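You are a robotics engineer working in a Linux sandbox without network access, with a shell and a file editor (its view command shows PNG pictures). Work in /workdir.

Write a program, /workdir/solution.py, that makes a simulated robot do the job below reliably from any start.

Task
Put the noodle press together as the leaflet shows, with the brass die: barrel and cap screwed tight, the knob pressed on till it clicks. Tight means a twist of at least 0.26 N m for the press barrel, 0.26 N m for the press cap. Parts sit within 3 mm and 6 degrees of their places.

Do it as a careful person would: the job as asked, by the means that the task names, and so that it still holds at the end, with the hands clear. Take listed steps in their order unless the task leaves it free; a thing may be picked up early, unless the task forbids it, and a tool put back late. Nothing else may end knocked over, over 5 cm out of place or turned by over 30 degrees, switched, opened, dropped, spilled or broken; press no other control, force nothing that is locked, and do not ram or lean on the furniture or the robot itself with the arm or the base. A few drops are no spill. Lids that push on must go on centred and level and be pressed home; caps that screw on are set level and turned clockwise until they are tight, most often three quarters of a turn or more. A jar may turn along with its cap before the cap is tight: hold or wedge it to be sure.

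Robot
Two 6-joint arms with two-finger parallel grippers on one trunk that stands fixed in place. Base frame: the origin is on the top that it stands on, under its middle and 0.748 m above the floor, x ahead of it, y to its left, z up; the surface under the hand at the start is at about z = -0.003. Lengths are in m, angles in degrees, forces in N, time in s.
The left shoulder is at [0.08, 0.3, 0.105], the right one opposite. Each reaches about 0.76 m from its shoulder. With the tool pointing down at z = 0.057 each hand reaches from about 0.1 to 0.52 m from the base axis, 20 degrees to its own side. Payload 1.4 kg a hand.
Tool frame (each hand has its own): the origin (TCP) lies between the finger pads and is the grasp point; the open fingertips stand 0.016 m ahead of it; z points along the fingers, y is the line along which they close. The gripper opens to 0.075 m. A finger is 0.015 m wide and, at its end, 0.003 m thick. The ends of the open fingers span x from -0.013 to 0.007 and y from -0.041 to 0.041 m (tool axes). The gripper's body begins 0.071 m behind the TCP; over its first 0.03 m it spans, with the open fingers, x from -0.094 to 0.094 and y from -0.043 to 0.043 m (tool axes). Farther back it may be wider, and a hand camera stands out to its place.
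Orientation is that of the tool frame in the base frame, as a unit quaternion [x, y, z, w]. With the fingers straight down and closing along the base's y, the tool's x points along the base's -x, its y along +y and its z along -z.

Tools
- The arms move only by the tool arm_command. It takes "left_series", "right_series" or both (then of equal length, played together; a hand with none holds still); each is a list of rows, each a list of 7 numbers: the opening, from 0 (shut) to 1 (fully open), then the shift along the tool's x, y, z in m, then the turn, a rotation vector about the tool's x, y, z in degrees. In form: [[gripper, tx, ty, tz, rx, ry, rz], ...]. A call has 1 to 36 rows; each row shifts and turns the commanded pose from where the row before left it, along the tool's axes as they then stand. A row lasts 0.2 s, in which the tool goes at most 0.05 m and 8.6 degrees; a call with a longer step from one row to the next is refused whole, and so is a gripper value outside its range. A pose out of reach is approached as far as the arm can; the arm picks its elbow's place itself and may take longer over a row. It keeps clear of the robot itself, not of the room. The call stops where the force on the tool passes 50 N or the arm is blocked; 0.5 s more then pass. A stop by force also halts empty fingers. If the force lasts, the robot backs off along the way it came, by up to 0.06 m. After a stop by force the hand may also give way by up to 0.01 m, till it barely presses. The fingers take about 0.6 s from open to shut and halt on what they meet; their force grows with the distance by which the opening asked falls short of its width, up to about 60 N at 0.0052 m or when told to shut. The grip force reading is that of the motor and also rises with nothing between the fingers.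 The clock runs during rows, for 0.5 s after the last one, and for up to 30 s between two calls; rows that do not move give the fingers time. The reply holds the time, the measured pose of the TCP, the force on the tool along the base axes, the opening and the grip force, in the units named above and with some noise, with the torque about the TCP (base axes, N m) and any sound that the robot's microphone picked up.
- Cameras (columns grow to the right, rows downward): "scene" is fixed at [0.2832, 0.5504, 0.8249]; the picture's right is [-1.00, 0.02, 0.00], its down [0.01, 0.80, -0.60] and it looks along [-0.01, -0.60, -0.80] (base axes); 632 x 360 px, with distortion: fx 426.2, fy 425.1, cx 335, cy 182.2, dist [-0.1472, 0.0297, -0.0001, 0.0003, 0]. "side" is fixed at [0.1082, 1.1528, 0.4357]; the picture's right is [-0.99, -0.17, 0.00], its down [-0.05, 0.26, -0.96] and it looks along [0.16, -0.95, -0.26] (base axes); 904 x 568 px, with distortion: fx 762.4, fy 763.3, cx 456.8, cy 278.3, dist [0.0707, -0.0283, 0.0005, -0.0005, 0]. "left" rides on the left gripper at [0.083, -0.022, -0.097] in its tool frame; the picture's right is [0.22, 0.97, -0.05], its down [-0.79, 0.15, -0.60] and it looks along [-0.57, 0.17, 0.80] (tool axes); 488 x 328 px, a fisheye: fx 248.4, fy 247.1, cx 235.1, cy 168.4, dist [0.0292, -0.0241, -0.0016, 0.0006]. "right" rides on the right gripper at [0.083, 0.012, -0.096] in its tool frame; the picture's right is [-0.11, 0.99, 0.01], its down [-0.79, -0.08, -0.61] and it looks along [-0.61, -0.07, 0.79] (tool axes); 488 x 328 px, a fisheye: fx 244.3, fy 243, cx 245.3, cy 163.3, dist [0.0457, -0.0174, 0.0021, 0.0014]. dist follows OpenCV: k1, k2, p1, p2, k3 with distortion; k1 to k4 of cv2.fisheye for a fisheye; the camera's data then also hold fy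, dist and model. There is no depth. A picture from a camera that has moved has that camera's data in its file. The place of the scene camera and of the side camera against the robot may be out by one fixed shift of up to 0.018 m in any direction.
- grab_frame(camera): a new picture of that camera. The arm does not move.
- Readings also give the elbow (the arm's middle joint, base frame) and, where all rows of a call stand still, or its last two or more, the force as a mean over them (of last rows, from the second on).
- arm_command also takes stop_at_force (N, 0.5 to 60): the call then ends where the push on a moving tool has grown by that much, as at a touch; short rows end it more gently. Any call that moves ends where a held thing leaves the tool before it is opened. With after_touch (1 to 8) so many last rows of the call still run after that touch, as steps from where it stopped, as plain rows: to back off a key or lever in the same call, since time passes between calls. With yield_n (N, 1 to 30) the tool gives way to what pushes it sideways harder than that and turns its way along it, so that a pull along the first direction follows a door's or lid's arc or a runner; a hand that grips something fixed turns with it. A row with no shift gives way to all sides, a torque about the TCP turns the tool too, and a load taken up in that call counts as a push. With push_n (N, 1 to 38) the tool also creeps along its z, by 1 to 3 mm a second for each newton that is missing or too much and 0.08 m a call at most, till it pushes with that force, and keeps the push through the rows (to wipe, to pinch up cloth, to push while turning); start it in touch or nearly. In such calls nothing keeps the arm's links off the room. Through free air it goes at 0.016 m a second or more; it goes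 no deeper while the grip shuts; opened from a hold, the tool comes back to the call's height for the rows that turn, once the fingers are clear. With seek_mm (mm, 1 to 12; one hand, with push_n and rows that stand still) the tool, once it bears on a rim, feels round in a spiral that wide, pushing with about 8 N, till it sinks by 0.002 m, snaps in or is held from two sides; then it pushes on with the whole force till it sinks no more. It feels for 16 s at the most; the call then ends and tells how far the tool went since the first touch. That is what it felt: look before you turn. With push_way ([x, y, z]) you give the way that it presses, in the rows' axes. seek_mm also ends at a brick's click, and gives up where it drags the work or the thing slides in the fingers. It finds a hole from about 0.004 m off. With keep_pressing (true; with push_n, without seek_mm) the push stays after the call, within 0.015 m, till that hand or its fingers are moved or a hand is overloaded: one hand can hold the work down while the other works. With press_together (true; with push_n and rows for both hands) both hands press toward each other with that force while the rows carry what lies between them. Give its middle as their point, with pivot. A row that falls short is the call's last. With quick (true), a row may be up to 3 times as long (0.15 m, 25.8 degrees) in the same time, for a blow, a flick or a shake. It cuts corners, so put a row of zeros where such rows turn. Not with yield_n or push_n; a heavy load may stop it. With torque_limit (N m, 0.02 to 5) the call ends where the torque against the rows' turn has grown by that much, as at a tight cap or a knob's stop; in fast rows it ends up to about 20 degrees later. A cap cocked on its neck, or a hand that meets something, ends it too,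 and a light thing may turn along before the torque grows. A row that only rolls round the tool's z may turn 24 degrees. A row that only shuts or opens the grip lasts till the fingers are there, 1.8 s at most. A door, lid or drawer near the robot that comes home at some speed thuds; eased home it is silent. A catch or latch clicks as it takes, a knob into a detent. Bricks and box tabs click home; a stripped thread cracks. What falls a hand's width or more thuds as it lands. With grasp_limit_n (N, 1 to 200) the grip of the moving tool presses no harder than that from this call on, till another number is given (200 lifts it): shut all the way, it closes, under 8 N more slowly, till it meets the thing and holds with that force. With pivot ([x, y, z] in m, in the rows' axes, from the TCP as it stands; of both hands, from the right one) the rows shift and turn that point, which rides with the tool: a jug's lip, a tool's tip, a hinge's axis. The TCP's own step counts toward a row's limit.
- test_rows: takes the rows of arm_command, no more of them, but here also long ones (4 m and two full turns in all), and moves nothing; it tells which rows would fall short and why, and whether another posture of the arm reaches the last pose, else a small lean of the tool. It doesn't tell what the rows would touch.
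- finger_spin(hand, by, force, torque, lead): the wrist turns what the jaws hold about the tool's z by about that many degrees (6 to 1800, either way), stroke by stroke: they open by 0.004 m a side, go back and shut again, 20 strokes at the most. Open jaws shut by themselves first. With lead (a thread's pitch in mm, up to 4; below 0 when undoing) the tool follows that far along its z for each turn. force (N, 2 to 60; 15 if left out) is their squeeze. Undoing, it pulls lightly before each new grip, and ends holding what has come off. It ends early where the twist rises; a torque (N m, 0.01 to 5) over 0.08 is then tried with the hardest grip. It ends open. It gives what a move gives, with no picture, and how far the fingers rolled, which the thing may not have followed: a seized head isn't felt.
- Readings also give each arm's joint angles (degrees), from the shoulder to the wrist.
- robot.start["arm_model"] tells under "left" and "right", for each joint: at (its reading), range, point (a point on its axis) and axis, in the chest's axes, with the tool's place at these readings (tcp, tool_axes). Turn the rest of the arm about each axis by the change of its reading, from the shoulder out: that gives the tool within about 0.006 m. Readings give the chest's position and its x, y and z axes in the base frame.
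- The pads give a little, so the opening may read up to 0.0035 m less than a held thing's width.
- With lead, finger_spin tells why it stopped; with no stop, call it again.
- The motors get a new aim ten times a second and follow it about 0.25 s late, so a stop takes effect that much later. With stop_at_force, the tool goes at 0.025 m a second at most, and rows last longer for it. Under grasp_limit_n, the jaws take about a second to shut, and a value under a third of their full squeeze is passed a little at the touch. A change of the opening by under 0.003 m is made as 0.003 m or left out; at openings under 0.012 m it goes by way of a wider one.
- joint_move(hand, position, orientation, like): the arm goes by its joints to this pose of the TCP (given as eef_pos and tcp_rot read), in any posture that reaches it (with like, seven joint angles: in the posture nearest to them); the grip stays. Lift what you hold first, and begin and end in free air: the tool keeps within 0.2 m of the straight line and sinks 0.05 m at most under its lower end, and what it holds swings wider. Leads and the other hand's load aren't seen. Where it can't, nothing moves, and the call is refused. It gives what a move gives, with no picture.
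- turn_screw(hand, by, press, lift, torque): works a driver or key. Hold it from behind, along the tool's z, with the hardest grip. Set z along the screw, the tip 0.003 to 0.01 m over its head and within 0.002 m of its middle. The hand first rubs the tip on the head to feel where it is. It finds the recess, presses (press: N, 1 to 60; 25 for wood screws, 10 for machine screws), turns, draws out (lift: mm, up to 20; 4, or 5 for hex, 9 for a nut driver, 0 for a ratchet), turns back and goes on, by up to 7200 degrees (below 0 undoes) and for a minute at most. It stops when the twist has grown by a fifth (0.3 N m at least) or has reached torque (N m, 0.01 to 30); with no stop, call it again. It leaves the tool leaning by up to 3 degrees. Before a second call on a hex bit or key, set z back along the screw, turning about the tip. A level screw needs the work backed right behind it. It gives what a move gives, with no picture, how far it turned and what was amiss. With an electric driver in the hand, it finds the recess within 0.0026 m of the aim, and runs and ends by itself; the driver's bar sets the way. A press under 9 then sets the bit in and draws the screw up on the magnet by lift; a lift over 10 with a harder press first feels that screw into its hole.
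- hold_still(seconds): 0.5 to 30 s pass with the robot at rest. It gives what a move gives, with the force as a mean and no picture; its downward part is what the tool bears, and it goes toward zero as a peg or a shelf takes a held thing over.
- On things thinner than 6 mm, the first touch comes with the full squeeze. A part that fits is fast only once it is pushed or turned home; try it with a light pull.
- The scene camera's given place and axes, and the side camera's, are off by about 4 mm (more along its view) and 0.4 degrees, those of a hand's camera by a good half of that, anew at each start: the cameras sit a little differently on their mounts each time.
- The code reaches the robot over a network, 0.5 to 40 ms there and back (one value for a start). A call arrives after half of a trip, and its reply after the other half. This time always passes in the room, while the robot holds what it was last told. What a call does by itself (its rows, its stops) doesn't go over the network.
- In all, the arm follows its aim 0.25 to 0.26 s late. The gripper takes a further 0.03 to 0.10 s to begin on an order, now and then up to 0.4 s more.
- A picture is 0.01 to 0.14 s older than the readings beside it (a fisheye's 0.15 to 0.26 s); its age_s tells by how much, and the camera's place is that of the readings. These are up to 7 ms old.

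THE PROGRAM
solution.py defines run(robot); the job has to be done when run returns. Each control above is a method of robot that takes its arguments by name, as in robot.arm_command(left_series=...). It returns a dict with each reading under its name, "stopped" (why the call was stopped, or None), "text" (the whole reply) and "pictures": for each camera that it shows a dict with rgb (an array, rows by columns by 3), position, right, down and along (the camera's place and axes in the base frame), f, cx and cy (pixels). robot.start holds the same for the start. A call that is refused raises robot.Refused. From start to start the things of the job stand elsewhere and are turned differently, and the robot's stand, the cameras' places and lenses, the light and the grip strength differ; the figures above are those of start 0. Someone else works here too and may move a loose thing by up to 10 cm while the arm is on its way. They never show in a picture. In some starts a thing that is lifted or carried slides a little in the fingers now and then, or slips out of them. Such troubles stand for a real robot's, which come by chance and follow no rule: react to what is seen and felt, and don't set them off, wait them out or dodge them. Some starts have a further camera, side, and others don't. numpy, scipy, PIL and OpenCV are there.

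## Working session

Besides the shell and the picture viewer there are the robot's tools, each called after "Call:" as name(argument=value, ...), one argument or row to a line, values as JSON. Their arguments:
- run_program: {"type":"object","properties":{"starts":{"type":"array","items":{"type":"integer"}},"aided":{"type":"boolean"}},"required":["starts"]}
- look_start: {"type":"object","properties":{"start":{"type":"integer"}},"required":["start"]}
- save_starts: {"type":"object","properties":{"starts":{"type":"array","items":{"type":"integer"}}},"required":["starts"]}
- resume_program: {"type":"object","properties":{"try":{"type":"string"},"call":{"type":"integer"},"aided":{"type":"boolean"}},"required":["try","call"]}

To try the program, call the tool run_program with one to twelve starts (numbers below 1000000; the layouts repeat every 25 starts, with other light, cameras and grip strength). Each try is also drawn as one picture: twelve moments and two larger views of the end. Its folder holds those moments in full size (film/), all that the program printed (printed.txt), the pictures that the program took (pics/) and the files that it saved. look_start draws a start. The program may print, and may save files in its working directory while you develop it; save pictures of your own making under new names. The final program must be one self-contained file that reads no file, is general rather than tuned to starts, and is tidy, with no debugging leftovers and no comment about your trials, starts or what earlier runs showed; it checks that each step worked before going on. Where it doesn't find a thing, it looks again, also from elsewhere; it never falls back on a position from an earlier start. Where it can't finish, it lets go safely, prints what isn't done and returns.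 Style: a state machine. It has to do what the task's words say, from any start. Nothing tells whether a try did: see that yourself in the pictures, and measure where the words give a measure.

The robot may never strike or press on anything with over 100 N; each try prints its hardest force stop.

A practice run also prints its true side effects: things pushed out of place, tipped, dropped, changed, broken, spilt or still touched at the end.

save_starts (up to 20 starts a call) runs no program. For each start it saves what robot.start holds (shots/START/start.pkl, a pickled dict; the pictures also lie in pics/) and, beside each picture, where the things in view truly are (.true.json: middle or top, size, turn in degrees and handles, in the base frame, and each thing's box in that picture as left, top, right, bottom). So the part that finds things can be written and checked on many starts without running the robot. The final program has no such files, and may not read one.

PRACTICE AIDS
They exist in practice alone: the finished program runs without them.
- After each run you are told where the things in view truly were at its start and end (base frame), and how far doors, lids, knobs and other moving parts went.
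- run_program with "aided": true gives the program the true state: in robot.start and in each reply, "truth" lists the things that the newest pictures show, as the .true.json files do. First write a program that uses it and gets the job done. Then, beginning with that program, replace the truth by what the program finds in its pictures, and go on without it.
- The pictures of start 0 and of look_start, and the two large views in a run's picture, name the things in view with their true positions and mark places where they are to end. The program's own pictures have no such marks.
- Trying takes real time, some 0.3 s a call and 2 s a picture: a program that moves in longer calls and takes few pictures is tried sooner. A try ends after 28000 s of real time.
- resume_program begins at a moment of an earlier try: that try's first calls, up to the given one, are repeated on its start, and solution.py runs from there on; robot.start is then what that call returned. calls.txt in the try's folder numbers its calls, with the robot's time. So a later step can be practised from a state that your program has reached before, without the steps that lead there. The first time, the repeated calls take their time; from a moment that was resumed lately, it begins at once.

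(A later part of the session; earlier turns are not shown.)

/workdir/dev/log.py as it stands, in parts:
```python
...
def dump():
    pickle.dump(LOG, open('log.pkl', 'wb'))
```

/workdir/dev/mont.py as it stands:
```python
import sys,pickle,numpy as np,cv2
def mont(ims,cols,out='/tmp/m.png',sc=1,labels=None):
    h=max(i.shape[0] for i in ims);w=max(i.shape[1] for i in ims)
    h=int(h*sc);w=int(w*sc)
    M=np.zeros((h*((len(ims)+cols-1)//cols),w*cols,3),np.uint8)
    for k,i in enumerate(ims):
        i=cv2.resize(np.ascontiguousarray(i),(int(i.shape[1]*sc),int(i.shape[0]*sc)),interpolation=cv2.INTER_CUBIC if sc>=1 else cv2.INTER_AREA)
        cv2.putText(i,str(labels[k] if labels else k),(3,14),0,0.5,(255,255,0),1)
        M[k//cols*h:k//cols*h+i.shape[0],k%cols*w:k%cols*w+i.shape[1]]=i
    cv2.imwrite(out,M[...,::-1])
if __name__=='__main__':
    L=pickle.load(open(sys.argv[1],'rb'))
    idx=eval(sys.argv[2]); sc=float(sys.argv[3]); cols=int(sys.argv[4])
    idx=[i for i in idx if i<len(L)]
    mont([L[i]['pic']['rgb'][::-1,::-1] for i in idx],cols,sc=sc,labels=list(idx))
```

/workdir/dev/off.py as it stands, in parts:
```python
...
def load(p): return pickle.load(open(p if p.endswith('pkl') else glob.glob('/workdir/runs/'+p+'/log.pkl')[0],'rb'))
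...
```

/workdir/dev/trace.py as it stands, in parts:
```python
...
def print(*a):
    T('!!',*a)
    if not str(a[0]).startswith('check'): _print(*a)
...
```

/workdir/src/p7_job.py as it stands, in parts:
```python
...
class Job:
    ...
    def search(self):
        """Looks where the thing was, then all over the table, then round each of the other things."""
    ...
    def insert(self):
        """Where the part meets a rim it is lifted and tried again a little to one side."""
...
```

```bash
cd /workdir && ls runs/033_start20 runs/033_start20/film shots/20 shots/20/pics; grep -nE "^==|^!!|STOP" runs/033_start20/trace.txt | head -120
```

```text
runs/033_start20:
calls.txt
film
film.png
log.pkl
pics
printed.txt
solution.py
trace.txt

runs/033_start20/film:
00_0s.png
01_34s.png
02_104s.png
03_157s.png
04_254s.png
05_349s.png
06_552s.png
07_763s.png
08_954s.png
09_1125s.png
10_1385s.png
11_1554s.png

shots/20:
pics
start.pkl

shots/20/pics:
000_left.json
000_left.png
000_left.true.json
000_right.json
000_right.png
000_right.true.json
000_scene.json
000_scene.png
000_scene.true.json
000_side.json
000_side.png
000_side.true.json
1:== SURVEY ['die'] left call 0 t 0.0 
23:== PLAN ['die'] right call 31 t 39.5 
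27:== TAKE ['die'] left call 34 t 70.7 left hold 2 swing 15 lean 12 cost 0.5 r 0.47
38:!! DROP die False
39:== SEARCH ['die'] left call 62 t 107.0 
44:== PLAN ['die'] left call 68 t 116.5 
48:== TAKE ['die'] left call 70 t 126.2 left hold 2 swing 0 lean 18 cost 2.4 r 0.50
52:!! TAKE: the die is not where it was
53:== SEARCH ['die'] left call 74 t 130.8 
58:== PLAN ['die'] left call 80 t 139.6 
61:== TAKE ['die'] left call 82 t 149.1 left hold 2 swing -0 lean 30 cost 10.6 r 0.57
73:!! RECOVERED die troubles 1
74:== SET_DOWN ['die'] left call 104 t 171.6 
78:== PLAN ['barrel'] left call 109 t 179.9 
81:== TAKE ['barrel'] left call 111 t 183.6 left hold 35 swing 0 lean 32 cost 5.5 r 0.55
90:   STOP stopped in row 5 (left hand): the held thing left the tool; the commanded pose is now the measured one at [0.6  0.38 0.17]
91:!! CARRY: the barrel has slipped out of the fingers
92:== SEARCH ['barrel'] left call 139 t 218.0 
97:== PLAN ['barrel'] left call 145 t 226.3 
100:== TAKE ['barrel'] left call 147 t 240.9 left hold 35 swing 0 lean 32 cost 5.7 r 0.55
109:!! RECOVERED barrel troubles 1
110:== SET_DOWN ['barrel'] left call 169 t 263.5 
128:== PLAN ['piston'] left call 189 t 282.8 
132:== TAKE ['piston'] left call 191 t 287.9 left hold 84 swing -0 lean 36 cost 0.0 r 0.45
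141:!! TAKE: the piston has slid in the fingers
142:== SET_DOWN ['piston'] left call 214 t 311.0 
150:== PLAN ['piston'] left call 224 t 323.0 
153:== TAKE ['piston'] left call 226 t 326.1 left hold 84 swing -0 lean 36 cost 0.0 r 0.45
162:!! TAKE: the piston has slid in the fingers
163:== SET_DOWN ['piston'] left call 248 t 348.8 
173:== PLAN ['piston'] left call 260 t 362.4 
177:== TAKE ['piston'] left call 262 t 365.0 left hold 84 swing 0 lean 36 cost 0.0 r 0.45
187:!! DROP piston False
188:== SEARCH ['piston'] left call 291 t 401.8 
193:== PLAN ['piston'] left call 298 t 412.9 
200:== TAKE ['piston'] right call 303 t 433.0 right hold 2 swing 88 lean -20 cost 2.8 r 0.35
212:== SET_DOWN ['piston'] right call 324 t 483.4 
214:   STOP stopped in row 4 (right hand): the held thing left the tool; the commanded pose is now the measured one at [ 0.33 -0.02  0.12]
215:!! SET_DOWN: the piston has slipped out of the fingers
216:== SEARCH ['piston'] right call 330 t 492.5 
221:== PLAN ['piston'] right call 336 t 502.6 
228:== TAKE ['piston'] right call 340 t 518.5 right hold 2 swing 86 lean -20 cost 2.7 r 0.37
240:== SET_DOWN ['piston'] right call 362 t 569.2 
259:== PLAN ['piston'] right call 389 t 603.0 
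263:== TAKE ['piston'] left call 392 t 615.7 left hold 84 swing -0 lean 36 cost 0.0 r 0.45
272:!! RECOVERED piston troubles 4.5
273:== SET_DOWN ['piston'] left call 414 t 638.2 
291:== PLAN ['cap'] left call 434 t 657.7 
295:== TAKE ['cap'] left call 436 t 660.8 left hold 2 swing 0 lean 30 cost 2.7 r 0.38
307:!! DROP cap True
308:== SEARCH ['cap'] left call 465 t 699.7 
313:== PLAN ['cap'] left call 471 t 709.7 
321:== TAKE ['cap'] right call 476 t 726.3 right hold 22 swing 22 lean 43 cost 5.4 r 0.28
332:!! TAKE: the fingers have missed the cap
333:== PLAN ['cap'] right call 502 t 757.7 
336:!! PLAN: the cap is not where it was
337:== SEARCH ['cap'] right call 504 t 760.7 
342:== PLAN ['cap'] right call 510 t 769.1 
347:== TAKE ['cap'] right call 514 t 779.2 right hold 7 swing -30 lean 43 cost 6.2 r 0.30
358:== SET_DOWN ['cap'] right call 537 t 804.9 
380:== SEARCH ['cap'] right call 567 t 844.2 
385:== PLAN ['cap'] right call 573 t 855.2 
390:== TAKE ['cap'] right call 577 t 866.0 right hold 22 swing 75 lean 20 cost 0.0 r 0.29
399:== SET_DOWN ['cap'] right call 599 t 892.4 
419:== SEARCH ['cap'] right call 627 t 931.5 
424:== PLAN ['cap'] right call 633 t 942.4 
429:== TAKE ['cap'] right call 637 t 955.7 right hold 22 swing -92 lean -30 cost 3.2 r 0.30
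430:   STOP stopped in row 16 (right hand): the arm was blocked (forearm on something outside); the commanded pose is now the measured one at [ 0.35 -0.28  0.2 ]
431:!! TAKE: stopped in row 16 (right hand): the arm was blocked (forearm on something outside); the commanded pose is now the measured one
432:== PLAN ['cap'] right call 638 t 965.0 
437:== TAKE ['cap'] right call 642 t 971.6 right hold 22 swing -61 lean -20 cost 4.3 r 0.30
438:   STOP stopped in row 18 (right hand): the arm was blocked; the commanded pose is now the measured one at [ 0.35 -0.25  0.11]
439:!! TAKE: stopped in row 18 (right hand): the arm was blocked; the commanded pose is now the measured one
440:== PLAN ['cap'] right call 643 t 981.5 
445:== TAKE ['cap'] right call 647 t 986.4 right hold 22 swing 74 lean 43 cost 4.1 r 0.30
446:   STOP stopped in row 23 (right hand): the arm was blocked (forearm on something outside); the commanded pose is now the measured one at [ 0.35 -0.32  0.1 ]
447:!! TAKE: stopped in row 23 (right hand): the arm was blocked (forearm on something outside); the commanded pose is now the measured one
448:== PLAN ['cap'] right call 648 t 996.3 
453:== TAKE ['cap'] right call 652 t 1001.9 right hold 22 swing -122 lean -44 cost 7.3 r 0.30
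461:!! TAKE: the fingers have missed the cap
462:== PLAN ['cap'] right call 678 t 1040.0 
465:!! PLAN: the cap is not where it was
466:== SEARCH ['cap'] right call 680 t 1046.7 
471:== PLAN ['cap'] right call 686 t 1055.2 
476:== TAKE ['cap'] right call 690 t 1067.4 right hold 22 swing -12 lean 20 cost 2.0 r 0.29
485:== SET_DOWN ['cap'] right call 713 t 1090.8 
505:   STOP stopped in row 8 (right hand): the arm was blocked; the commanded pose is now the measured one at [ 0.34 -0.36  0.07]
506:!! SET_DOWN: stopped in row 8 (right hand): the arm was blocked; the commanded pose is now the measured one
507:== SEARCH ['cap'] right call 740 t 1124.7 
512:== PLAN ['cap'] right call 746 t 1135.3 
517:== TAKE ['cap'] right call 750 t 1147.5 right hold 22 swing 91 lean -30 cost 1.7 r 0.29
526:== SET_DOWN ['cap'] right call 772 t 1173.9 
550:== SEARCH ['cap'] right call 802 t 1209.2 
555:== PLAN ['cap'] right call 808 t 1218.6 
560:== TAKE ['cap'] right call 812 t 1232.1 left hold 2 swing 15 lean 41 cost 12.2 r 0.63
570:!! RECOVERED cap troubles 9.5
571:== SET_DOWN ['cap'] left call 835 t 1264.4 
576:== PLAN ['knob'] left call 841 t 1273.4 
579:== TAKE ['knob'] left call 843 t 1280.5 left hold 13 swing 0 lean 32 cost 0.1 r 0.31
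589:!! DROP knob True
590:== SEARCH ['knob'] left call 872 t 1321.9 
594:== PLAN ['knob'] left call 876 t 1328.2 
600:== TAKE ['knob'] right call 882 t 1349.5 right hold 8 swing 110 lean -20 cost 6.1 r 0.16
609:== SET_DOWN ['knob'] right call 905 t 1377.1 
631:== PLAN ['knob'] right call 934 t 1413.0 
634:== TAKE ['knob'] right call 936 t 1416.2 left hold 13 swing -15 lean 32 cost 7.6 r 0.53
642:!! TAKE: the fingers meet something beside the knob
643:== PLAN ['knob'] left call 952 t 1443.8 
647:== TAKE ['knob'] right call 956 t 1457.1 left hold 13 swing -60 lean 32 cost 8.6 r 0.53
655:!! TAKE: the fingers meet something beside the knob
656:== PLAN ['knob'] left call 974 t 1486.7 
660:== TAKE ['knob'] right call 978 t 1499.5 left hold 13 swing 15 lean 36 cost 8.6 r 0.53
670:!! RECOVERED knob troubles 2.5
671:== SET_DOWN ['knob'] left call 1004 t 1533.3 
682:== FINISH [] left call 1017 t 1547.1 
684:!! The press is together.
```

View /workdir/runs/033_start20/film/08_954s.png

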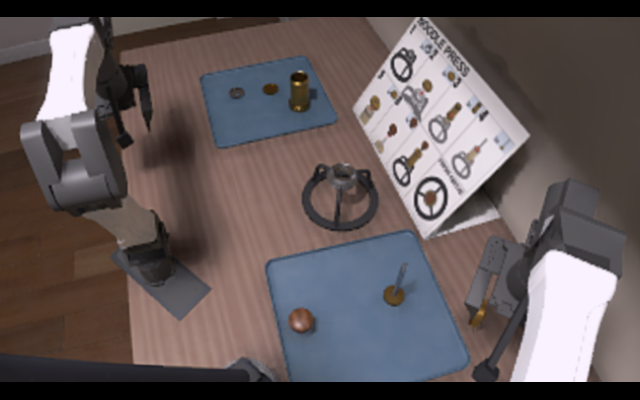

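View /workdir/shots/20/pics/000_side.png

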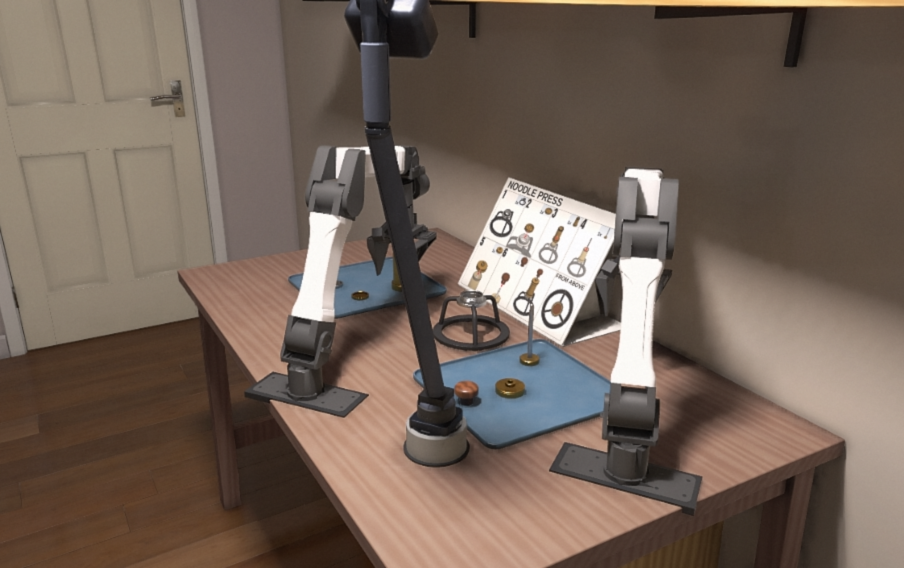

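View /workdir/shots/20/pics/000_scene.png

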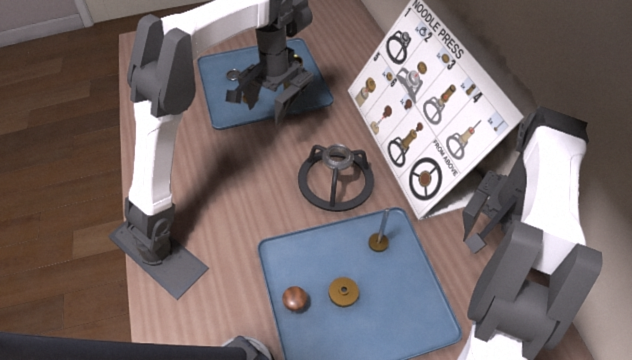

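```bash
cd /workdir && cat shots/20/pics/000_scene.true.json | head -c 3000; echo; cat src/p4_find.py
```

```text
{"time_s": 0.0, "things": [{"name": "press stand", "centre": [0.428, 0.12, 0.045], "size": [0.17, 0.168, 0.096], "yaw": -121.0, "tilt": 0, "foot_top_z": [-0.003, 0.094], "box": [298, 144, 374, 212]}, {"name": "brass die", "centre": [0.505, 0.45, 0.005], "size": [0.043, 0.043, 0.008], "yaw": -125.0, "tilt": 0, "foot_top_z": [0.001, 0.009], "box": [242, 95, 259, 104]}, {"name": "press piston", "centre": [0.35, -0.042, 0.065], "size": [0.04, 0.04, 0.128], "yaw": -160.0, "tilt": 0, "foot_top_z": [0.001, 0.129], "box": [369, 207, 389, 252]}, {"name": "press barrel", "centre": [0.606, 0.385, 0.047], "size": [0.058, 0.056, 0.093], "yaw": 160.0, "tilt": 0, "foot_top_z": [0.001, 0.094], "box": [283, 55, 305, 95]}, {"name": "press cap", "centre": [0.221, -0.048, 0.011], "size": [0.056, 0.054, 0.02], "yaw": 108.0, "tilt": 0, "foot_top_z": [0.001, 0.021], "box": [328, 277, 359, 308]}, {"name": "wooden knob", "centre": [0.149, 0.01, 0.02], "size": [0.044, 0.044, 0.038], "yaw": -75.0, "tilt": 0, "foot_top_z": [0.001, 0.039], "box": [282, 286, 307, 312]}, {"name": "blue tray", "centre": [0.24, -0.061, 0.003], "size": [0.3, 0.32, 0.012], "yaw": -126.0, "tilt": 0, "foot_top_z": [-0.003, 0.009], "box": [257, 207, 465, 381]}, {"name": "blue tray", "centre": [0.579, 0.476, 0.003], "size": [0.3, 0.32, 0.012], "yaw": -125.0, "tilt": 0, "foot_top_z": [-0.003, 0.009], "box": [196, 38, 334, 131]}, {"name": "star die", "centre": [0.544, 0.549, 0.005], "size": [0.043, 0.043, 0.008], "yaw": 145.0, "tilt": 0, "foot_top_z": [0.001, 0.009], "box": [226, 69, 241, 81]}, {"name": "noodle press leaflet", "centre": [0.648, 0.04, 0.13], "size": [0.42, 0.193, 0.265], "yaw": -124.0, "tilt": 0, "foot_top_z":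 [-0.003, 0.262], "box": [347, -8, 525, 221]}]}
# ----------------------------------------------------------------------------------- finding

BODY_HEIGHTS = {"stand": 9 * MM, "die": 4 * MM, "barrel": 40 * MM, "piston": 8 * MM, "cap": 11 * MM, "knob": 27 * MM}
BLUE = -0.05               # the warmth of colour below which something is a tray


def floor_of(name):
    return 0.0 if name == "stand" else TRAY_FLOOR


def ramp(value, nought, one):
    return np.clip((value - nought) / (one - nought), 0, 1)


def warmth_of(colour):
    return (colour[..., 0] - colour[..., 2]) / (colour[..., 0] + colour[..., 2] + 10)


def body_points(name):
    """Points of a part at which its colour is taken."""
    radius = SHAPES[name].radius * (0.89 if name == "stand" else 0.6)
    return np.array([radius * heading(angle) + BODY_HEIGHTS[name] * UP for angle in np.arange(8) * 45 * DEG])


def colour_match(view, name, pixels):
    """From 0 to 1: whether the pixels are grey like the stand, red like the knob, or brass."""
    seen = view.clear[view.index(pixels)][..., None] + 1e-6
    colour = (view.colours(pixels) * seen).sum(-2) / seen.sum(-2)
    if name == "stand":
        return ramp(np.abs(warmth_of(colour)), 0.14, 0.06) * ramp(colour.mean(-1), 190, 120)
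    red, green, blue = np.moveaxis(colour, -1, 0)
    redness = ramp((red - green) / np.maximum(red - blue, 1), 0.5, 0.65)
    return ramp(warmth_of(colour), 0, 0.14) * (0.2 + 0.8 * (redness if name == "knob" else 1 - redness))


def grounded(world, view, name, place):
    """A part that shows so on a tray is there if there is blue round it, else lower, on the table."""
    camera, foot = world.camera(view), place[:3, 3] * [1, 1, 0] + (world.table + floor_of(name)) * UP
    ring = [foot + (SHAPES[name].radius + 8 * MM) * heading(angle) for angle in np.arange(24) * 15 * DEG]
    pixels = view.project(transform(inverse(camera), ring))
    if np.any(view.clear[view.index(pixels)] & (warmth_of(view.colours(pixels)) < BLUE)):
        return place
    ray = foot - camera[:3, 3]
    return shifted(place, -ray / ray[2] * floor_of(name))


def outline_match(view, shape, pose, size, into):
    """How plainly a picture shows a silhouette, and how blue it is round it, for a pose that is
    given from the camera's place and for each of several turns into the camera's axes."""
    points, tangents, outer = shape.edges(inverse(pose)[:3, 3] / size, 10 * MM if shape.height > 0.05 else 4 * MM)
    points, tangents = points[outer] * size, tangents[outer]
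    outward = points * [1, 1, 0] / norm(points[:, :2], axis=1, keepdims=True)
    pixels, ahead, around = (view.project(np.float32(transform(pose, points + nudge)) @ into)
                             for nudge in (0, MM * tangents, 12 * MM * outward))
    seen = view.clear[view.index(pixels)]
    edges = view.edge_match(pixels, (ahead - pixels)[..., ::-1] * [1, -1], 3 if shape.height > 0.05 else 2)
    blue = ramp(warmth_of(view.colours(around)), -0.03, -0.12)
    return (edges * seen).sum(1) / np.maximum(seen.sum(1), 0.8 * len(points)), (blue * seen).sum(1) / (seen.sum(1) + 1)


def sightings(world, view, name, tilt, anywhere):
    """Scores and places on the table where a picture seems to show a part with this tilt.
    Unless it may be anywhere, places on a tray score higher."""
    camera = world.camera(view)
    shape = ROUND_STAND if name == "stand" else SHAPES[name]
    height = camera[2, 3] - world.table - floor_of(name)
    large, lying = shape.height > 0.05, np.sin(tilt) > 0.5
    step = (4 if large else 3) / view.focal[0]
    sizes = world.size * np.array([0.95, 1, 1.05] if large and not lying else [1])
    yaws = np.arange(0, 360, 8 if large else 20) * DEG if lying else [0]
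    scores, places, found = [np.zeros(0)], [np.zeros((0, 3, 4))], []
    for dip in np.arange(step, 72 * DEG, step):
        foot = np.array([height * np.tan(dip), 0, -height])
        turns = Rotation.from_rotvec(np.arange(0, 2 * np.pi, step / np.sin(dip))[:, None] * UP).as_matrix()
        middles = view.project(turns @ (foot + UP * shape.height / 3) @ camera[:3, :3])
        turns = turns[((middles > 0) & (middles < view.clear.shape[::-1])).all(1)]
        into = np.float32(turns.transpose(0, 2, 1) @ camera[:3, :3])
        for size, yaw in product(sizes, yaws) if len(turns) else []:
            axes = rotation(UP * yaw) @ rotation([0, tilt, 0])
            pose = frame(foot - size * shape.ground(axes[:, 2], shape.height / 2), axes)
            colour = colour_match(view, name, view.project(transform(pose, body_points(name)) @ into))
            likely = colour > 0.1
            if likely.any():
                edges, blue = outline_match(view, shape, pose, size, into[likely])
                ground = 1 if anywhere else 0.6 + 0.4 * blue
                score = edges * ground * (0.3 + 0.7 * colour[likely]) * (1.15 - 0.4 * norm(foot))
                scores.append(score[score > 0.3])
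                places.append(turns[likely][score > 0.3] @ pose[:3])
    scores, places = np.concatenate(scores), np.concatenate(places)
    places[:, :, 3] += camera[:3, 3] - world.table * UP
    middles = (places @ [0, 0, shape.height / 2, 1])[:, :2]
    for other in world.carried_by("table"):
        room = max(SHAPES[other].radius, shape.radius) + 10 * MM
        scores[norm(middles - world.position(other)[:2], axis=1) < room] = 0
    while len(found) < 3 and scores.any():
        best = scores.argmax()
        found.append((scores[best], grounded(world, view, name, frame(places[best, :, 3], places[best, :, :3]))))
        scores[norm(middles - middles[best], axis=1) < 0.03] = 0
    return found


def adopt(world, view, name, place, doubt):
    """Enters a sighting into the estimate; returns how the whole outline of the part fits there."""
    before, trials = world.saved(), []
    for yaw in np.arange(0, 120, 20) * DEG if name == "stand" else [0]:
        world.restore(before)
        world.put(name, "table", place @ frame(axes=rotation(UP * yaw)), doubt)
        world.pin(view, name)
        trials.append((world.try_fit(view, [name]), world.saved()))
    fit, state = max(trials, key=lambda trial: trial[0].merit)
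    world.restore(state)
    return fit


def shows_hollow(world, view):
    """From 0 to 1: how plainly the far edge of the die's floor shows.  Its underside has none."""
    pose, camera = world.pose("die"), world.camera(view)
    angles = bearing(-transform(inverse(pose), camera[:3, 3])) + np.linspace(-70, 70, 20) * DEG
    radius, height = SHAPES["die"].corners[-2] * world.size
    pixels = view.project(transform(inverse(camera) @ pose, [radius * heading(a) + height * UP for a in angles]))
    normals = np.gradient(pixels, axis=0)[:, ::-1] * [1, -1]
    offsets, worth = view.edges_near(pixels, normals / norm(normals, axis=1, keepdims=True))
    return (worth * np.exp(-offsets ** 2)).sum(1).mean()


def confirm(world, views, name, place, doubt):
    """Fits a sighting to its own picture, the first, and to the others.  Returns how much speaks
    for it; nought unless most of the pictures that should show it bear it out."""
    merits, hollows, votes = [], [], -0.5
    for view in views:
        world.begin(view)
        fit = world.try_fit(view, [name]) if merits else adopt(world, view, name, place, doubt)
        if merits and fit.share < 0.5:
            continue
        if fit.quality > 0.65:
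            world.accept(fit)
            merits.append(fit.merit)
            hollows.append(shows_hollow(world, view) if name == "die" and place[2, 2] > 0.9 else 1)
        elif not merits:
            break
        votes += 1 if fit.quality > 0.65 else -1
    return sum(merits) * (1 if np.mean(hollows) > 0.2 else 0.5) if votes > 0 else 0


def find(world, views, name, near=None):
    """Looks for a part in the pictures and enters it into the estimate; tells if it is found.
    A part that was lost near some place may have fallen over, or lie on a tray's rim: of that,
    the pose that fits best is taken, with some favour for what is near, upright and level."""
    def strayed(place):
        return norm((place[:3, 3] - near)[:2])

    lost = near is not None
    level = [0.1, 0.1, 0, 0, 0, 8 * DEG] if name == "stand" else [0.1, 0.1, 0.3 * MM, 0, 0, 0]
    askew = [0.1, 0.1, 3 * MM, 6 * DEG, 6 * DEG, 10 * DEG]
    before = world.saved()
    finds = [(0, before)]
    for tilt in [0, *SHAPES[name].falls] if lost else [0]:
        seen = [(score + 0.2 * (lost and strayed(place) < 0.15), place, view)
                for view in views for score, place in sightings(world, view, name, tilt, lost or name == "stand")]
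        seen = sorted((sighting for sighting in seen if sighting[0] > 0.55), key=lambda sighting: -sighting[0])
        doubts = [askew] if np.sin(tilt) > 0.5 else [level, askew] if lost and name != "stand" else [level]
        for (_, place, view), doubt in product(seen[:5], doubts):
            merit = confirm(world, sorted(views, key=lambda other: other is not view), name, place, doubt)
            if merit > 0:
                if not lost:
                    return True
                odds = 1 + (strayed(place) / 0.25) ** 2 + 0.08 * (tilt > 0) + 0.08 * (doubt is askew)
                finds.append((merit / odds, world.saved()))
            world.restore(before)
    merit, best = max(finds, key=lambda found: found[0])
    world.restore(best)
    return merit > 0


class Ground:
    """What a picture shows of the ground round a place.  The trays are blue and flat; where the
    blue ends there is a tray's rim, or something lies there.  Most of the rest is bare table."""
    CELL = 3 * MM

    def __init__(self, world, view, place):
        ticks = np.arange(-45, 46) * self.CELL
        self.points = np.dstack(np.meshgrid(place[0] + ticks, place[1] + ticks, world.table + 9 * MM))
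        pixels = view.project(transform(inverse(world.camera(view)), self.points))
        hidden = world.hidden(view, self.points.reshape(-1, 3)).reshape(len(ticks), -1)
        for name in world.carried_by("table"):
            hidden |= norm((self.points - world.position(name))[..., :2], axis=2) < SHAPES[name].radius * world.size
        seen = view.clear[view.index(pixels)] & ~self._widened(hidden, 4 * MM)
        colours = view.colours(pixels)
        blue = cv2.medianBlur(np.uint8(warmth_of(colours) < BLUE), 3) > 0
        self.tray, self.other = seen & blue, seen & ~blue & (colours.max(2) > 28)
        light = np.log1p(colours).mean(2)
        hues = np.log1p(colours) - light[..., None]
        usual = np.median(hues[self.other], axis=0) if self.other.any() else 0
        even = cv2.morphologyEx(light, cv2.MORPH_GRADIENT, np.ones((3, 3))) < 0.35
        self.table = self.other & even & (norm(hues - usual, axis=2) < 0.18)

    def _widened(self, cells, by):
        across = 2 * round(by / self.CELL) + 1
        disc = cv2.getStructuringElement(cv2.MORPH_ELLIPSE, (across, across))
        return cv2.dilate(np.uint8(cells), disc) > 0

    def bumps(self):
        return self.points[self.tray & self._widened(self.other, self.CELL)]

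    def _bare(self, cells, floor):
        taken = self._widened(np.pad(~cells, 1, constant_values=True), 0.04)[1:-1, 1:-1]
        return list(self.points[~taken] + (floor - 9 * MM) * UP)

    def bare_spots(self, anywhere):
        """Places with room for a part: on a tray, and if it may go anywhere, on the table."""
        return self._bare(self.tray, TRAY_FLOOR) + (self._bare(self.table, 0) if anywhere else [])
```

```bash
cd /workdir && cat > /tmp/lay.py <<'E'
import json,glob,numpy as np
for s in range(40):
    T={}
    for f in glob.glob(f'shots/{s}/pics/*.true.json'):
        for t in json.load(open(f))['things']:
            T[(t['name'],tuple(t['centre']))]=t
    T=list(T.values())
    g=lambda n:[t for t in T if t['name']==n]
    st=g('press stand'); lf=g('noodle press leaflet'); tr=g('blue tray')
    if not st or not lf: print(s,'missing'); continue
    st=st[0]; lf=lf[0]
    a=np.radians(lf['yaw']+90); n=np.array([np.cos(a),np.sin(a)]); u=np.array([-n[1],n[0]])
    p=np.array(st['centre'][:2])
    rel=lambda t:(np.round([(np.array(t['centre'][:2])-p)@n,(np.array(t['centre'][:2])-p)@u],3))
    others=[t['name'] for t in T if t['name'] not in('press stand','noodle press leaflet','blue tray','brass die','star die','press piston','press barrel','press cap','wooden knob')]
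    print(s,'stand',p,'n',round(np.degrees(a)),'styaw',st['yaw']-lf['yaw'],'leaf',rel(lf),lf['size'],'trays',[(tuple(rel(t)),t['yaw']-lf['yaw']) for t in tr],others)
E
python3 /tmp/lay.py | sed 's/np.float64//g'
```

```text
0 stand [0.387 0.027] n -6 styaw 93.0 leaf [0.246 0.08 ] [0.42, 0.193, 0.265] trays [(((-0.056), (0.286)), 1.0), (((-0.027), (-0.316)), 4.0)] []
1 stand [0.278 0.363] n 9 styaw -55.0 leaf [ 0.235 -0.007] [0.42, 0.193, 0.265] trays [(((-0.061), (-0.316)), -9.0)] []
2 stand [ 0.354 -0.299] n -9 styaw 244.0 leaf [ 0.21  -0.001] [0.42, 0.193, 0.265] trays [(((-0.061), (-0.257)), 1.0), (((-0.106), (0.356)), -6.0)] []
3 stand [0.364 0.054] n -2 styaw 48.0 leaf [ 0.275 -0.021] [0.42, 0.193, 0.265] trays [(((-0.046), (-0.305)), 3.0), (((-0.036), (0.35)), -9.0)] []
4 stand [0.394 0.096] n 10 styaw 83.0 leaf [0.222 0.042] [0.42, 0.193, 0.265] trays [(((-0.05), (-0.252)), 0.0), (((-0.056), (0.355)), -2.0)] []
5 stand [0.411 0.09 ] n -4 styaw 179.0 leaf [ 0.228 -0.024] [0.42, 0.193, 0.265] trays [(((-0.076), (-0.321)), 1.0), (((-0.107), (0.283)), 3.0)] []
6 stand [0.299 0.289] n 6 styaw -83.0 leaf [0.23  0.025] [0.42, 0.193, 0.265] trays [(((-0.068), (-0.278)), -1.0), (((-0.048), (0.306)), -7.0)] []
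7 stand [0.333 0.165] n 1 styaw 2.0 leaf [ 0.273 -0.054] [0.42, 0.193, 0.265] trays [(((-0.015), (-0.376)), -6.0), (((-0.028), (0.279)), 5.0)] []
8 missing
9 missing
10 missing
11 stand [0.344 0.086] n 0 styaw 249.0 leaf [0.258 0.005] [0.42, 0.193, 0.265] trays [(((-0.033), (0.279)), 5.0), (((-0.012), (-0.284)), 2.0)] []
12 missing
13 stand [0.359 0.097] n 3 styaw 196.0 leaf [ 0.247 -0.011] [0.42, 0.193, 0.265] trays [(((-0.053), (-0.312)), -6.0), (((-0.055), (0.292)), -6.0)] []
14 stand [0.39 0.01] n -1 styaw 188.0 leaf [0.21  0.006] [0.42, 0.193, 0.265] trays [(((-0.08), (0.322)), -8.0), (((-0.076), (-0.305)), 0.0)] []
15 stand [0.304 0.377] n 10 styaw -1.0 leaf [0.256 0.014] [0.42, 0.193, 0.265] trays [(((-0.069), (-0.321)), 18.0)] []
16 stand [0.401 0.049] n -5 styaw -11.0 leaf [ 0.241 -0.015] [0.42, 0.193, 0.265] trays [(((-0.041), (0.332)), -3.0), (((-0.058), (-0.31)), 3.0)] []
17 stand [0.371 0.082] n -2 styaw 5.0 leaf [0.255 0.006] [0.42, 0.193, 0.265] trays [(((-0.025), (-0.311)), 0.0), (((-0.025), (0.327)), -8.0)] []
18 missing
19 stand [0.471 0.202] n -36 styaw 9.0 leaf [ 0.245 -0.015] [0.42, 0.193, 0.265] trays [(((-0.031), (-0.321)), 1.0)] []
20 stand [0.428 0.12 ] n -34 styaw 3.0 leaf [0.227 0.057] [0.42, 0.193, 0.265] trays [(((-0.055), (-0.255)), -2.0), (((-0.074), (0.38)), -1.0)] []
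21 stand [0.404 0.125] n 7 styaw 64.0 leaf [ 0.223 -0.048] [0.42, 0.193, 0.265] trays [(((-0.099), (-0.307)), -1.0), (((-0.094), (0.279)), -1.0)] []
22 stand [0.411 0.095] n -6 styaw 133.0 leaf [0.242 0.031] [0.42, 0.193, 0.265] trays [(((-0.049), (-0.295)), 3.0), (((-0.084), (0.323)), 6.0)] []
23 missing
24 stand [0.382 0.099] n -1 styaw -32.0 leaf [ 0.233 -0.016] [0.42, 0.193, 0.265] trays [(((-0.047), (-0.329)), 8.0), (((-0.06), (0.335)), 15.0)] []
25 stand [0.387 0.027] n -6 styaw 93.0 leaf [0.246 0.08 ] [0.42, 0.193, 0.265] trays [(((-0.056), (0.286)), 1.0), (((-0.027), (-0.316)), 4.0)] []
26 stand [0.278 0.363] n 9 styaw -55.0 leaf [ 0.235 -0.007] [0.42, 0.193, 0.265] trays [(((-0.061), (-0.316)), -9.0)] []
27 stand [ 0.354 -0.299] n -9 styaw 244.0 leaf [ 0.21  -0.001] [0.42, 0.193, 0.265] trays [(((-0.061), (-0.257)), 1.0), (((-0.106), (0.356)), -6.0)] []
28 stand [0.364 0.054] n -2 styaw 48.0 leaf [ 0.275 -0.021] [0.42, 0.193, 0.265] trays [(((-0.046), (-0.305)), 3.0), (((-0.036), (0.35)), -9.0)] []
29 stand [0.394 0.096] n 10 styaw 83.0 leaf [0.222 0.042] [0.42, 0.193, 0.265] trays [(((-0.05), (-0.252)), 0.0), (((-0.056), (0.355)), -2.0)] []
30 stand [0.411 0.09 ] n -4 styaw 179.0 leaf [ 0.228 -0.024] [0.42, 0.193, 0.265] trays [(((-0.076), (-0.321)), 1.0), (((-0.107), (0.283)), 3.0)] []
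31 stand [0.299 0.289] n 6 styaw -83.0 leaf [0.23  0.025] [0.42, 0.193, 0.265] trays [(((-0.068), (-0.278)), -1.0), (((-0.048), (0.306)), -7.0)] []
32 stand [0.333 0.165] n 1 styaw 2.0 leaf [ 0.273 -0.054] [0.42, 0.193, 0.265] trays [(((-0.015), (-0.376)), -6.0), (((-0.028), (0.279)), 5.0)] []
33 missing
34 missing
35 missing
36 stand [0.344 0.086] n 0 styaw 249.0 leaf [0.258 0.005] [0.42, 0.193, 0.265] trays [(((-0.033), (0.279)), 5.0), (((-0.012), (-0.284)), 2.0)] []
37 missing
38 stand [0.359 0.097] n 3 styaw 196.0 leaf [ 0.247 -0.011] [0.42, 0.193, 0.265] trays [(((-0.053), (-0.312)), -6.0), (((-0.055), (0.292)), -6.0)] []
39 stand [0.39 0.01] n -1 styaw 188.0 leaf [0.21  0.006] [0.42, 0.193, 0.265] trays [(((-0.08), (0.322)), -8.0), (((-0.076), (-0.305)), 0.0)] []
```

```bash
cd /workdir && cat dev/log.py dev/off.py | head -150; ls runs | sed 's/.*_start//' | sort -n | uniq -c | awk '{printf "%s:%s ", $2, $1}'
```

```text
# ---- development only
import pickle, time, copy
np.set_printoptions(suppress=True, precision=2, linewidth=170)
LOG = []
_View_init = View.__init__
def _vi(self, picture, *a):
    _View_init(self, picture, *a); self.picture = picture
View.__init__ = _vi
class Spy:
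    def __init__(s, robot): s.robot = robot; s.start = robot.start; s.Refused = robot.Refused; s.truth = robot.start.get('truth'); s.n = 0
    def __getattr__(s, k):
        def f(**kw):
            r = getattr(s.robot, k)(**kw); s.n += 1
            if k == 'grab_frame': s.truth = r.get('truth')
            return r
        return f
_look = Hand.look
def _lk(self):
    v = _look(self)
    LOG.append(dict(side=self.side, pic=v.picture, posture=dict(v.posture.__dict__), gap=v.gap, truth=self.robot.truth, call=self.robot.n,
                    things={k: (t.carrier, t.place) for k, t in self.world.things.items()}, mean=self.world.mean.copy(), spread=self.world.spread.copy(), mounts=self.world.mounts))
    return v
Hand.look = _lk
def dump():
    pickle.dump(LOG, open('log.pkl', 'wb'))
"""offline harness: execs the src parts"""
import glob, pickle, time, sys
exec(compile(''.join(open(f).read() for f in sorted(glob.glob('/workdir/src/p*.py'))), 'src', 'exec'))
from mont import mont
np.set_printoptions(suppress=True, precision=2, linewidth=170)
def load(p): return pickle.load(open(p if p.endswith('pkl') else glob.glob('/workdir/runs/'+p+'/log.pkl')[0],'rb'))
def mkview(e, W):
    v=View(e['pic'], e['side'], Posture(**e['posture']), W.mount(e['side']), e['gap']); v.picture=e['pic']; return v
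def world_at(e):
    W=World(e['mounts']); W.things={k:Thing(*t) for k,t in e['things'].items()}; W.mean=e['mean'].copy(); W.spread=e['spread'].copy()
    W.last_joints[e['side']]=e['posture']['joints']; return W
def draw(W, v, names=None, sc=2, crop=False, flip=True, pad=25):
    im=cv2.resize(np.asarray(v.picture['rgb'],np.uint8),None,fx=sc,fy=sc,interpolation=cv2.INTER_CUBIC)
    allp=[]
    for n in (names if names is not None else list(W.things)):
        if n!='fingers' and (n not in W.things or W.things[n].carrier not in('table','stand',v.side)): continue
        o=W.outline(v,[n]); allp.append(o.pixels)
        for p,ou in zip(o.pixels,o.outer):
            cv2.circle(im,tuple(((p+.5)*sc*16-8).round().astype(int).tolist()),12,(0,255,0) if ou else (255,0,255),-1,cv2.LINE_AA,4)
    if crop and allp and len(np.vstack(allp)):
        P=np.vstack(allp); a=np.maximum(0,(P.min(0)-pad)*sc).astype(int); b=((P.max(0)+pad)*sc).astype(int); im=im[a[1]:b[1],a[0]:b[0]]
    return im[::-1,::-1] if flip else im
TN={'stand':'press stand','die':'brass die','barrel':'press barrel','piston':'press piston','cap':'press cap','knob':'wooden knob','star':'star die'}
def truths(L):
    T={}
    for e in L:
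        for t in e['truth'] or []:
            for k,n in TN.items():
                if t['name']==n: T[k]=t
    return T
def foot(t): return np.r_[t['centre'][:2],t['foot_top_z'][0]]
class FakeRobot:
    def __init__(s,start=0): s.start=pickle.load(open(f'/workdir/shots/{start%25}/start.pkl','rb'))
def hands_at(W,start=0):
    r=FakeRobot(start); st=r.start
    return [Hand(r,s,Arm(st['arm_model'][s],np.array(st['chest position'])),W) for s in SIDES]
0:13 1:4 2:5 3:6 4:2 5:5 6:6 7:3 8:3 9:4 10:3 11:2 12:3 13:4 14:2 15:3 16:6 17:1 18:3 19:2 20:3 21:1 22:1 23:1 24:2 36:1 41:1 44:1 48:1 101:1 102:1 108:1 114:1 117:1 119:1 205:1 206:3 207:1 209:1 210:1 213:1 215:1 218:1 220:1 300:1 303:1 304:2 305:1 311:1 312:2 316:1 321:2 322:1 323:1 401:2 402:1 408:1 414:1 417:1 419:2 515:1 523:1 
```

```bash
cd /workdir && grep -nE "^==|^!!|STOP" runs/033_start19/trace.txt | grep -B3 -A2 blocked | cut -c1-220; cat dev/t23.py; cat dev/t25.py
```

```text
352:== SEARCH ['piston'] right call 374 t 859.5 
357:== PLAN ['piston'] right call 380 t 867.7 
362:== TAKE ['piston'] right call 384 t 883.5 right hold 3 swing -103 lean -30 cost 6.5 r 0.43
363:   STOP stopped in row 18 (right hand): the arm was blocked; the commanded pose is now the measured one at [ 0.53 -0.13  0.14]
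364:!! TAKE: stopped in row 18 (right hand): the arm was blocked; the commanded pose is now the measured one
365:== PLAN ['piston'] right call 385 t 896.4 
370:== TAKE ['piston'] right call 389 t 903.7 right hold 3 swing -103 lean -20 cost 9.3 r 0.43
371:   STOP stopped in row 15 (right hand): the arm was blocked (forearm on something outside); the commanded pose is now the measured one at [ 0.48 -0.12  0.13]
372:!! TAKE: stopped in row 15 (right hand): the arm was blocked (forearm on something outside); the commanded pose is now the measured one
373:== PLAN ['piston'] right call 390 t 918.2 
378:== TAKE ['piston'] right call 394 t 925.2 right hold 3 swing -103 lean -20 cost 14.3 r 0.43
379:   STOP stopped in row 21 (right hand): the arm was blocked (forearm on something outside); the commanded pose is now the measured one at [ 0.48 -0.11  0.1 ]
380:!! TAKE: stopped in row 21 (right hand): the arm was blocked (forearm on something outside); the commanded pose is now the measured one
381:== PLAN ['piston'] right call 395 t 939.6 
386:== TAKE ['piston'] right call 399 t 948.0 right hold 2 swing 77 lean 8 cost 5.4 r 0.43
"""kinematic dry run of righting"""
from off import *
import off
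from multiprocessing import Pool
cv2.setNumThreads(1)
def case(k):
    rng=np.random.default_rng(k); run=sorted(glob.glob('/workdir/runs/026_*'))[k%10]
    name=list(PARTS)[(k//10)%5]; tr=open(run+'/trace.txt').read()
    import re
    m=re.search(r"== PLAN \['%s'\].*?pic(\d+)"%name,tr,re.S)
    if not m: return None
    L=load(run+'/log.pkl'); e=L[int(m[1])]; W=world_at(e); v=mkview(e,W)
    J=Job(FakeRobot()); J.robot.Refused=KeyError; J.world=J.planner.world=W
    for h in J.hands: h.world=W
    J.todo=list(PARTS)[list(PARTS).index(name):]; P=J.planner; sh=SHAPES[name]
    g=Ground(W,v,W.position(name)); home=W.position(name)
    def drop(c,tilt,yaw):
        R=rotation(UP*yaw)@rotation([0,tilt,0]); W.put(name,'table',frame(np.r_[c[:2],TRAY_FLOOR]-W.size*sh.ground(R[:,2],sh.height/2),R),np.zeros(6))
    while True:
        c=home+rng.normal(0,.06,3)+[.03,0,0]
        if all(norm((c-W.position(o))[:2])>SHAPES[o].radius+sh.height/2+sh.radius for o in W.carried_by('table') if o!=name): break
    tilt=rng.choice(sh.falls); drop(c,tilt,rng.uniform(0,7))
    st=dict(clear=1,low=1,skip=0,jump=0)
    def drive(h,path,load=None,rest=1):
        for j,want in zip(path,st['poses']):
            if len(path)>4: st['skip']=max(st['skip'],1e3*norm(W.tool(h.side,h.arm.posture(j,h.way))[:3,3]-want[:3,3]))
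            st['jump']=max(st['jump'],np.abs(j-h.aim).max()/DEG); h.aim=j; h.posture=h.arm.posture(j,h.way)
            c=P.clearance(h,[h.pose],but=name)
            if c<st['clear']: st['clear']=c; st['where']='%s%.0f'%('h' if W.carried_by(h.side) else 'e',h.position[2]*1e3)
            if W.carried_by(h.side) and len(path)>4:
                q=W.pose(name,h.posture); st['low']=min(st['low'],q[2,3]+W.size*sh.ground(q[:3,2],0)[2]-W.table-TRAY_FLOOR)
    jf=Hand.joints_for
    def fol(h,poses,**k):
        st['poses']=poses; return FOL(h,poses,**k)
    def grip(h,o,f=0): h.opening=o; h.gap=o or J.part.width*W.size
    Hand._drive=drive; Hand.grip=grip; Hand.follow=fol
    Hand.lower=lambda h,p,*a,**k: h.move(shifted(p,.01*UP*bool(W.carried_by(h.side))),step=.1)
    Job.look=Job.look_round=lambda s:None; J.homes[name]=home; off.Ground=lambda *a:g
    def forget(n):
        q=W.pose(name,J.hand.posture); t=tilt_of(q); st['rel']=t/DEG
        drop(transform(q,UP*sh.height/2),0 if t<30*DEG else min(sh.falls,key=lambda f:abs(f-t)),bearing(q[:3,2])+rng.normal(0,.1))
    J.forget=forget
    h=J.hand=nearest(J.hands,c); out='%2d %s r=%.2f t=%.0f sw=%.0f: '%(k,name,h.distance(c),tilt/DEG,wrapped(bearing(W.pose(name)[:3,2])-h.bearing(c))/DEG)
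    for h in J.hands: h.aim=h.joints_for(frame(h.arm.foot+[.2,0,.22],leaning(0,.4))); h.posture=h.arm.posture(h.aim,h.way)
    for it in range(4):
        t0=time.time(); st.update(clear=1,low=1,skip=0,jump=0,rel=0)
        try:
            J.plan(); dt=time.time()-t0; a,b=J.grasp,J.leave
            out+='[%s %.0f/%.0f>%.0f/%.0f %.0fs'%(a.hand.side[0],wrapped(a.toward-a.hand.bearing(a.foot))/DEG,a.lean/DEG,wrapped(b.toward-a.hand.bearing(b.foot))/DEG,b.lean/DEG,dt)
            J.take(); J.set_down()
            out+=' c%.0f%s l%.0f s%d j%.0f rel%.0f] '%(st['clear']*1e3,st['where'],st['low']*1e3,st['skip'],st['jump'],st['rel'])
        except Trouble as t:
            out+=' !!%s %.0fs'%(t,time.time()-t0); break
        if not P.fallen(name): out+='OK'; break
    off.Ground=G0
    return out
FOL=Hand.follow; G0=Ground
if __name__=='__main__':
    with Pool(2) as p:
        for r in p.imap(case,eval(sys.argv[1])):
            if r: print(r,flush=True)
"""ordinary grasps, old vs new model"""
import sys,glob,re,pickle
from multiprocessing import Pool
def mod(d):
    import types; m=types.ModuleType('m'+d); sys.modules[m.__name__]=m
    exec(compile(open('/workdir/dev/off.py').read().replace('/workdir/src/','/workdir/'+d+'/'),d,'exec'),m.__dict__); return m
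MS=[mod(d) for d in ('src_030','src')]
def case(run):
    tr=open(run+'/trace.txt').read(); L=MS[0].load(run+'/log.pkl'); out=run.split('/')[-1]+' '
    for name in MS[0].PARTS:
        m=re.search(r"== PLAN \['%s'\].*?pic(\d+)"%name,tr,re.S)
        if not m: continue
        res=[]
        for M in MS:
            e=L[int(m[1])]; W=M.world_at(e); v=M.mkview(e,W)
            if 'stand' not in W.things or name not in W.things: continue
            H=M.hands_at(W); P=M.Planner(W); P.bumps=M.Ground(W,v,W.position(name)).bumps()
            g=P.grasp_for_press(H,name)
            res.append('%s%.0f/%.0f/%.1f'%(g.hand.side[0],M.wrapped(g.toward-g.hand.bearing(g.foot))/M.DEG,g.lean/M.DEG,g.cost) if g else 'none')
        if len(set(res))>1: out+=' %s %s'%(name,'>'.join(res))
    return out
if __name__=='__main__':
    MS[0].cv2.setNumThreads(1)
    with Pool(2) as p:
        for r in p.imap(case,[r for pat in sys.argv[1:] for r in sorted(glob.glob('/workdir/runs/'+pat)) if glob.glob(r+'/log.pkl')]): print(r,flush=True)
```

```bash
cd /workdir/dev && cat > /tmp/lay2.py <<'E'
import sys; sys.path.insert(0,'/workdir/dev')
import glob,pickle,re,numpy as np,cv2,json
out={}
for r in sorted(glob.glob('/workdir/runs/*/log.pkl'),reverse=True):
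    s=int(re.search(r'start(\d+)',r)[1])%25
    if s in out or int(r.split('/')[3][:3])>31: continue
    try: L=pickle.load(open(r,'rb'))
    except Exception: continue
    T={}
    try:
        for e in L[:15]:
            for t in e['truth'] or []: T[t['name']+(str(round(t['centre'][1],1)) if 'tray' in t['name'] else '')]=t
    except Exception: continue
    if 'noodle press leaflet' in T and len(T)>=10: out[s]=T
pickle.dump(out,open('/tmp/lay.pkl','wb')); print(sorted(out))
E
python3 /tmp/lay2.py
cat > /tmp/lay3.py <<'E'
import pickle,numpy as np,cv2
out=pickle.load(open('/tmp/lay.pkl','rb'))
ims=[]
for s in sorted(out):
    T=out[s]; im=np.full((300,300,3),255,np.uint8)
    P=lambda p:(int(150-p[1]*170),int(230-p[0]*170))
    for n,t in T.items():
        c=np.array(t['centre'][:2]); a=np.radians(t['yaw']); R=np.array([[np.cos(a),-np.sin(a)],[np.sin(a),np.cos(a)]])
        if 'tray' in n or 'leaf' in n:
            q=[P(c+R@(np.array(k)*t['size'][:2]/2)) for k in ((1,1),(1,-1),(-1,-1),(-1,1))]
            cv2.polylines(im,[np.int32(q)],True,(0,0,255) if 'tray' in n else (255,0,0))
        else: cv2.circle(im,P(c),int(t['size'][0]*85),(0,0,0))
    pts=[t['centre'][:2] for n,t in T.items() if not('tray' in n or 'leaf' in n or 'star' in n)]+[(0.06,.3),(0.06,-.3)]
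    cv2.polylines(im,[np.int32([P(p) for p in cv2.convexHull(np.float32(pts))[:,0]])],True,(0,160,0))
    cv2.putText(im,str(s),(5,20),0,.6,(0,0,0)); ims.append(im[40:270])
    cv2.putText(ims[-1],str(s),(5,20),0,.6,(0,0,0))
while len(ims)%5: ims.append(ims[0]*0)
cv2.imwrite('/tmp/m.png',np.vstack([np.hstack(ims[i:i+5]) for i in range(0,len(ims),5)])[...,::-1])
E
python3 /tmp/lay3.py
```

```text
[0, 1, 2, 3, 4, 5, 6, 7, 8, 9, 10, 11, 12, 13, 14, 15, 16, 17, 18, 19, 20, 21, 22, 23, 24]
```

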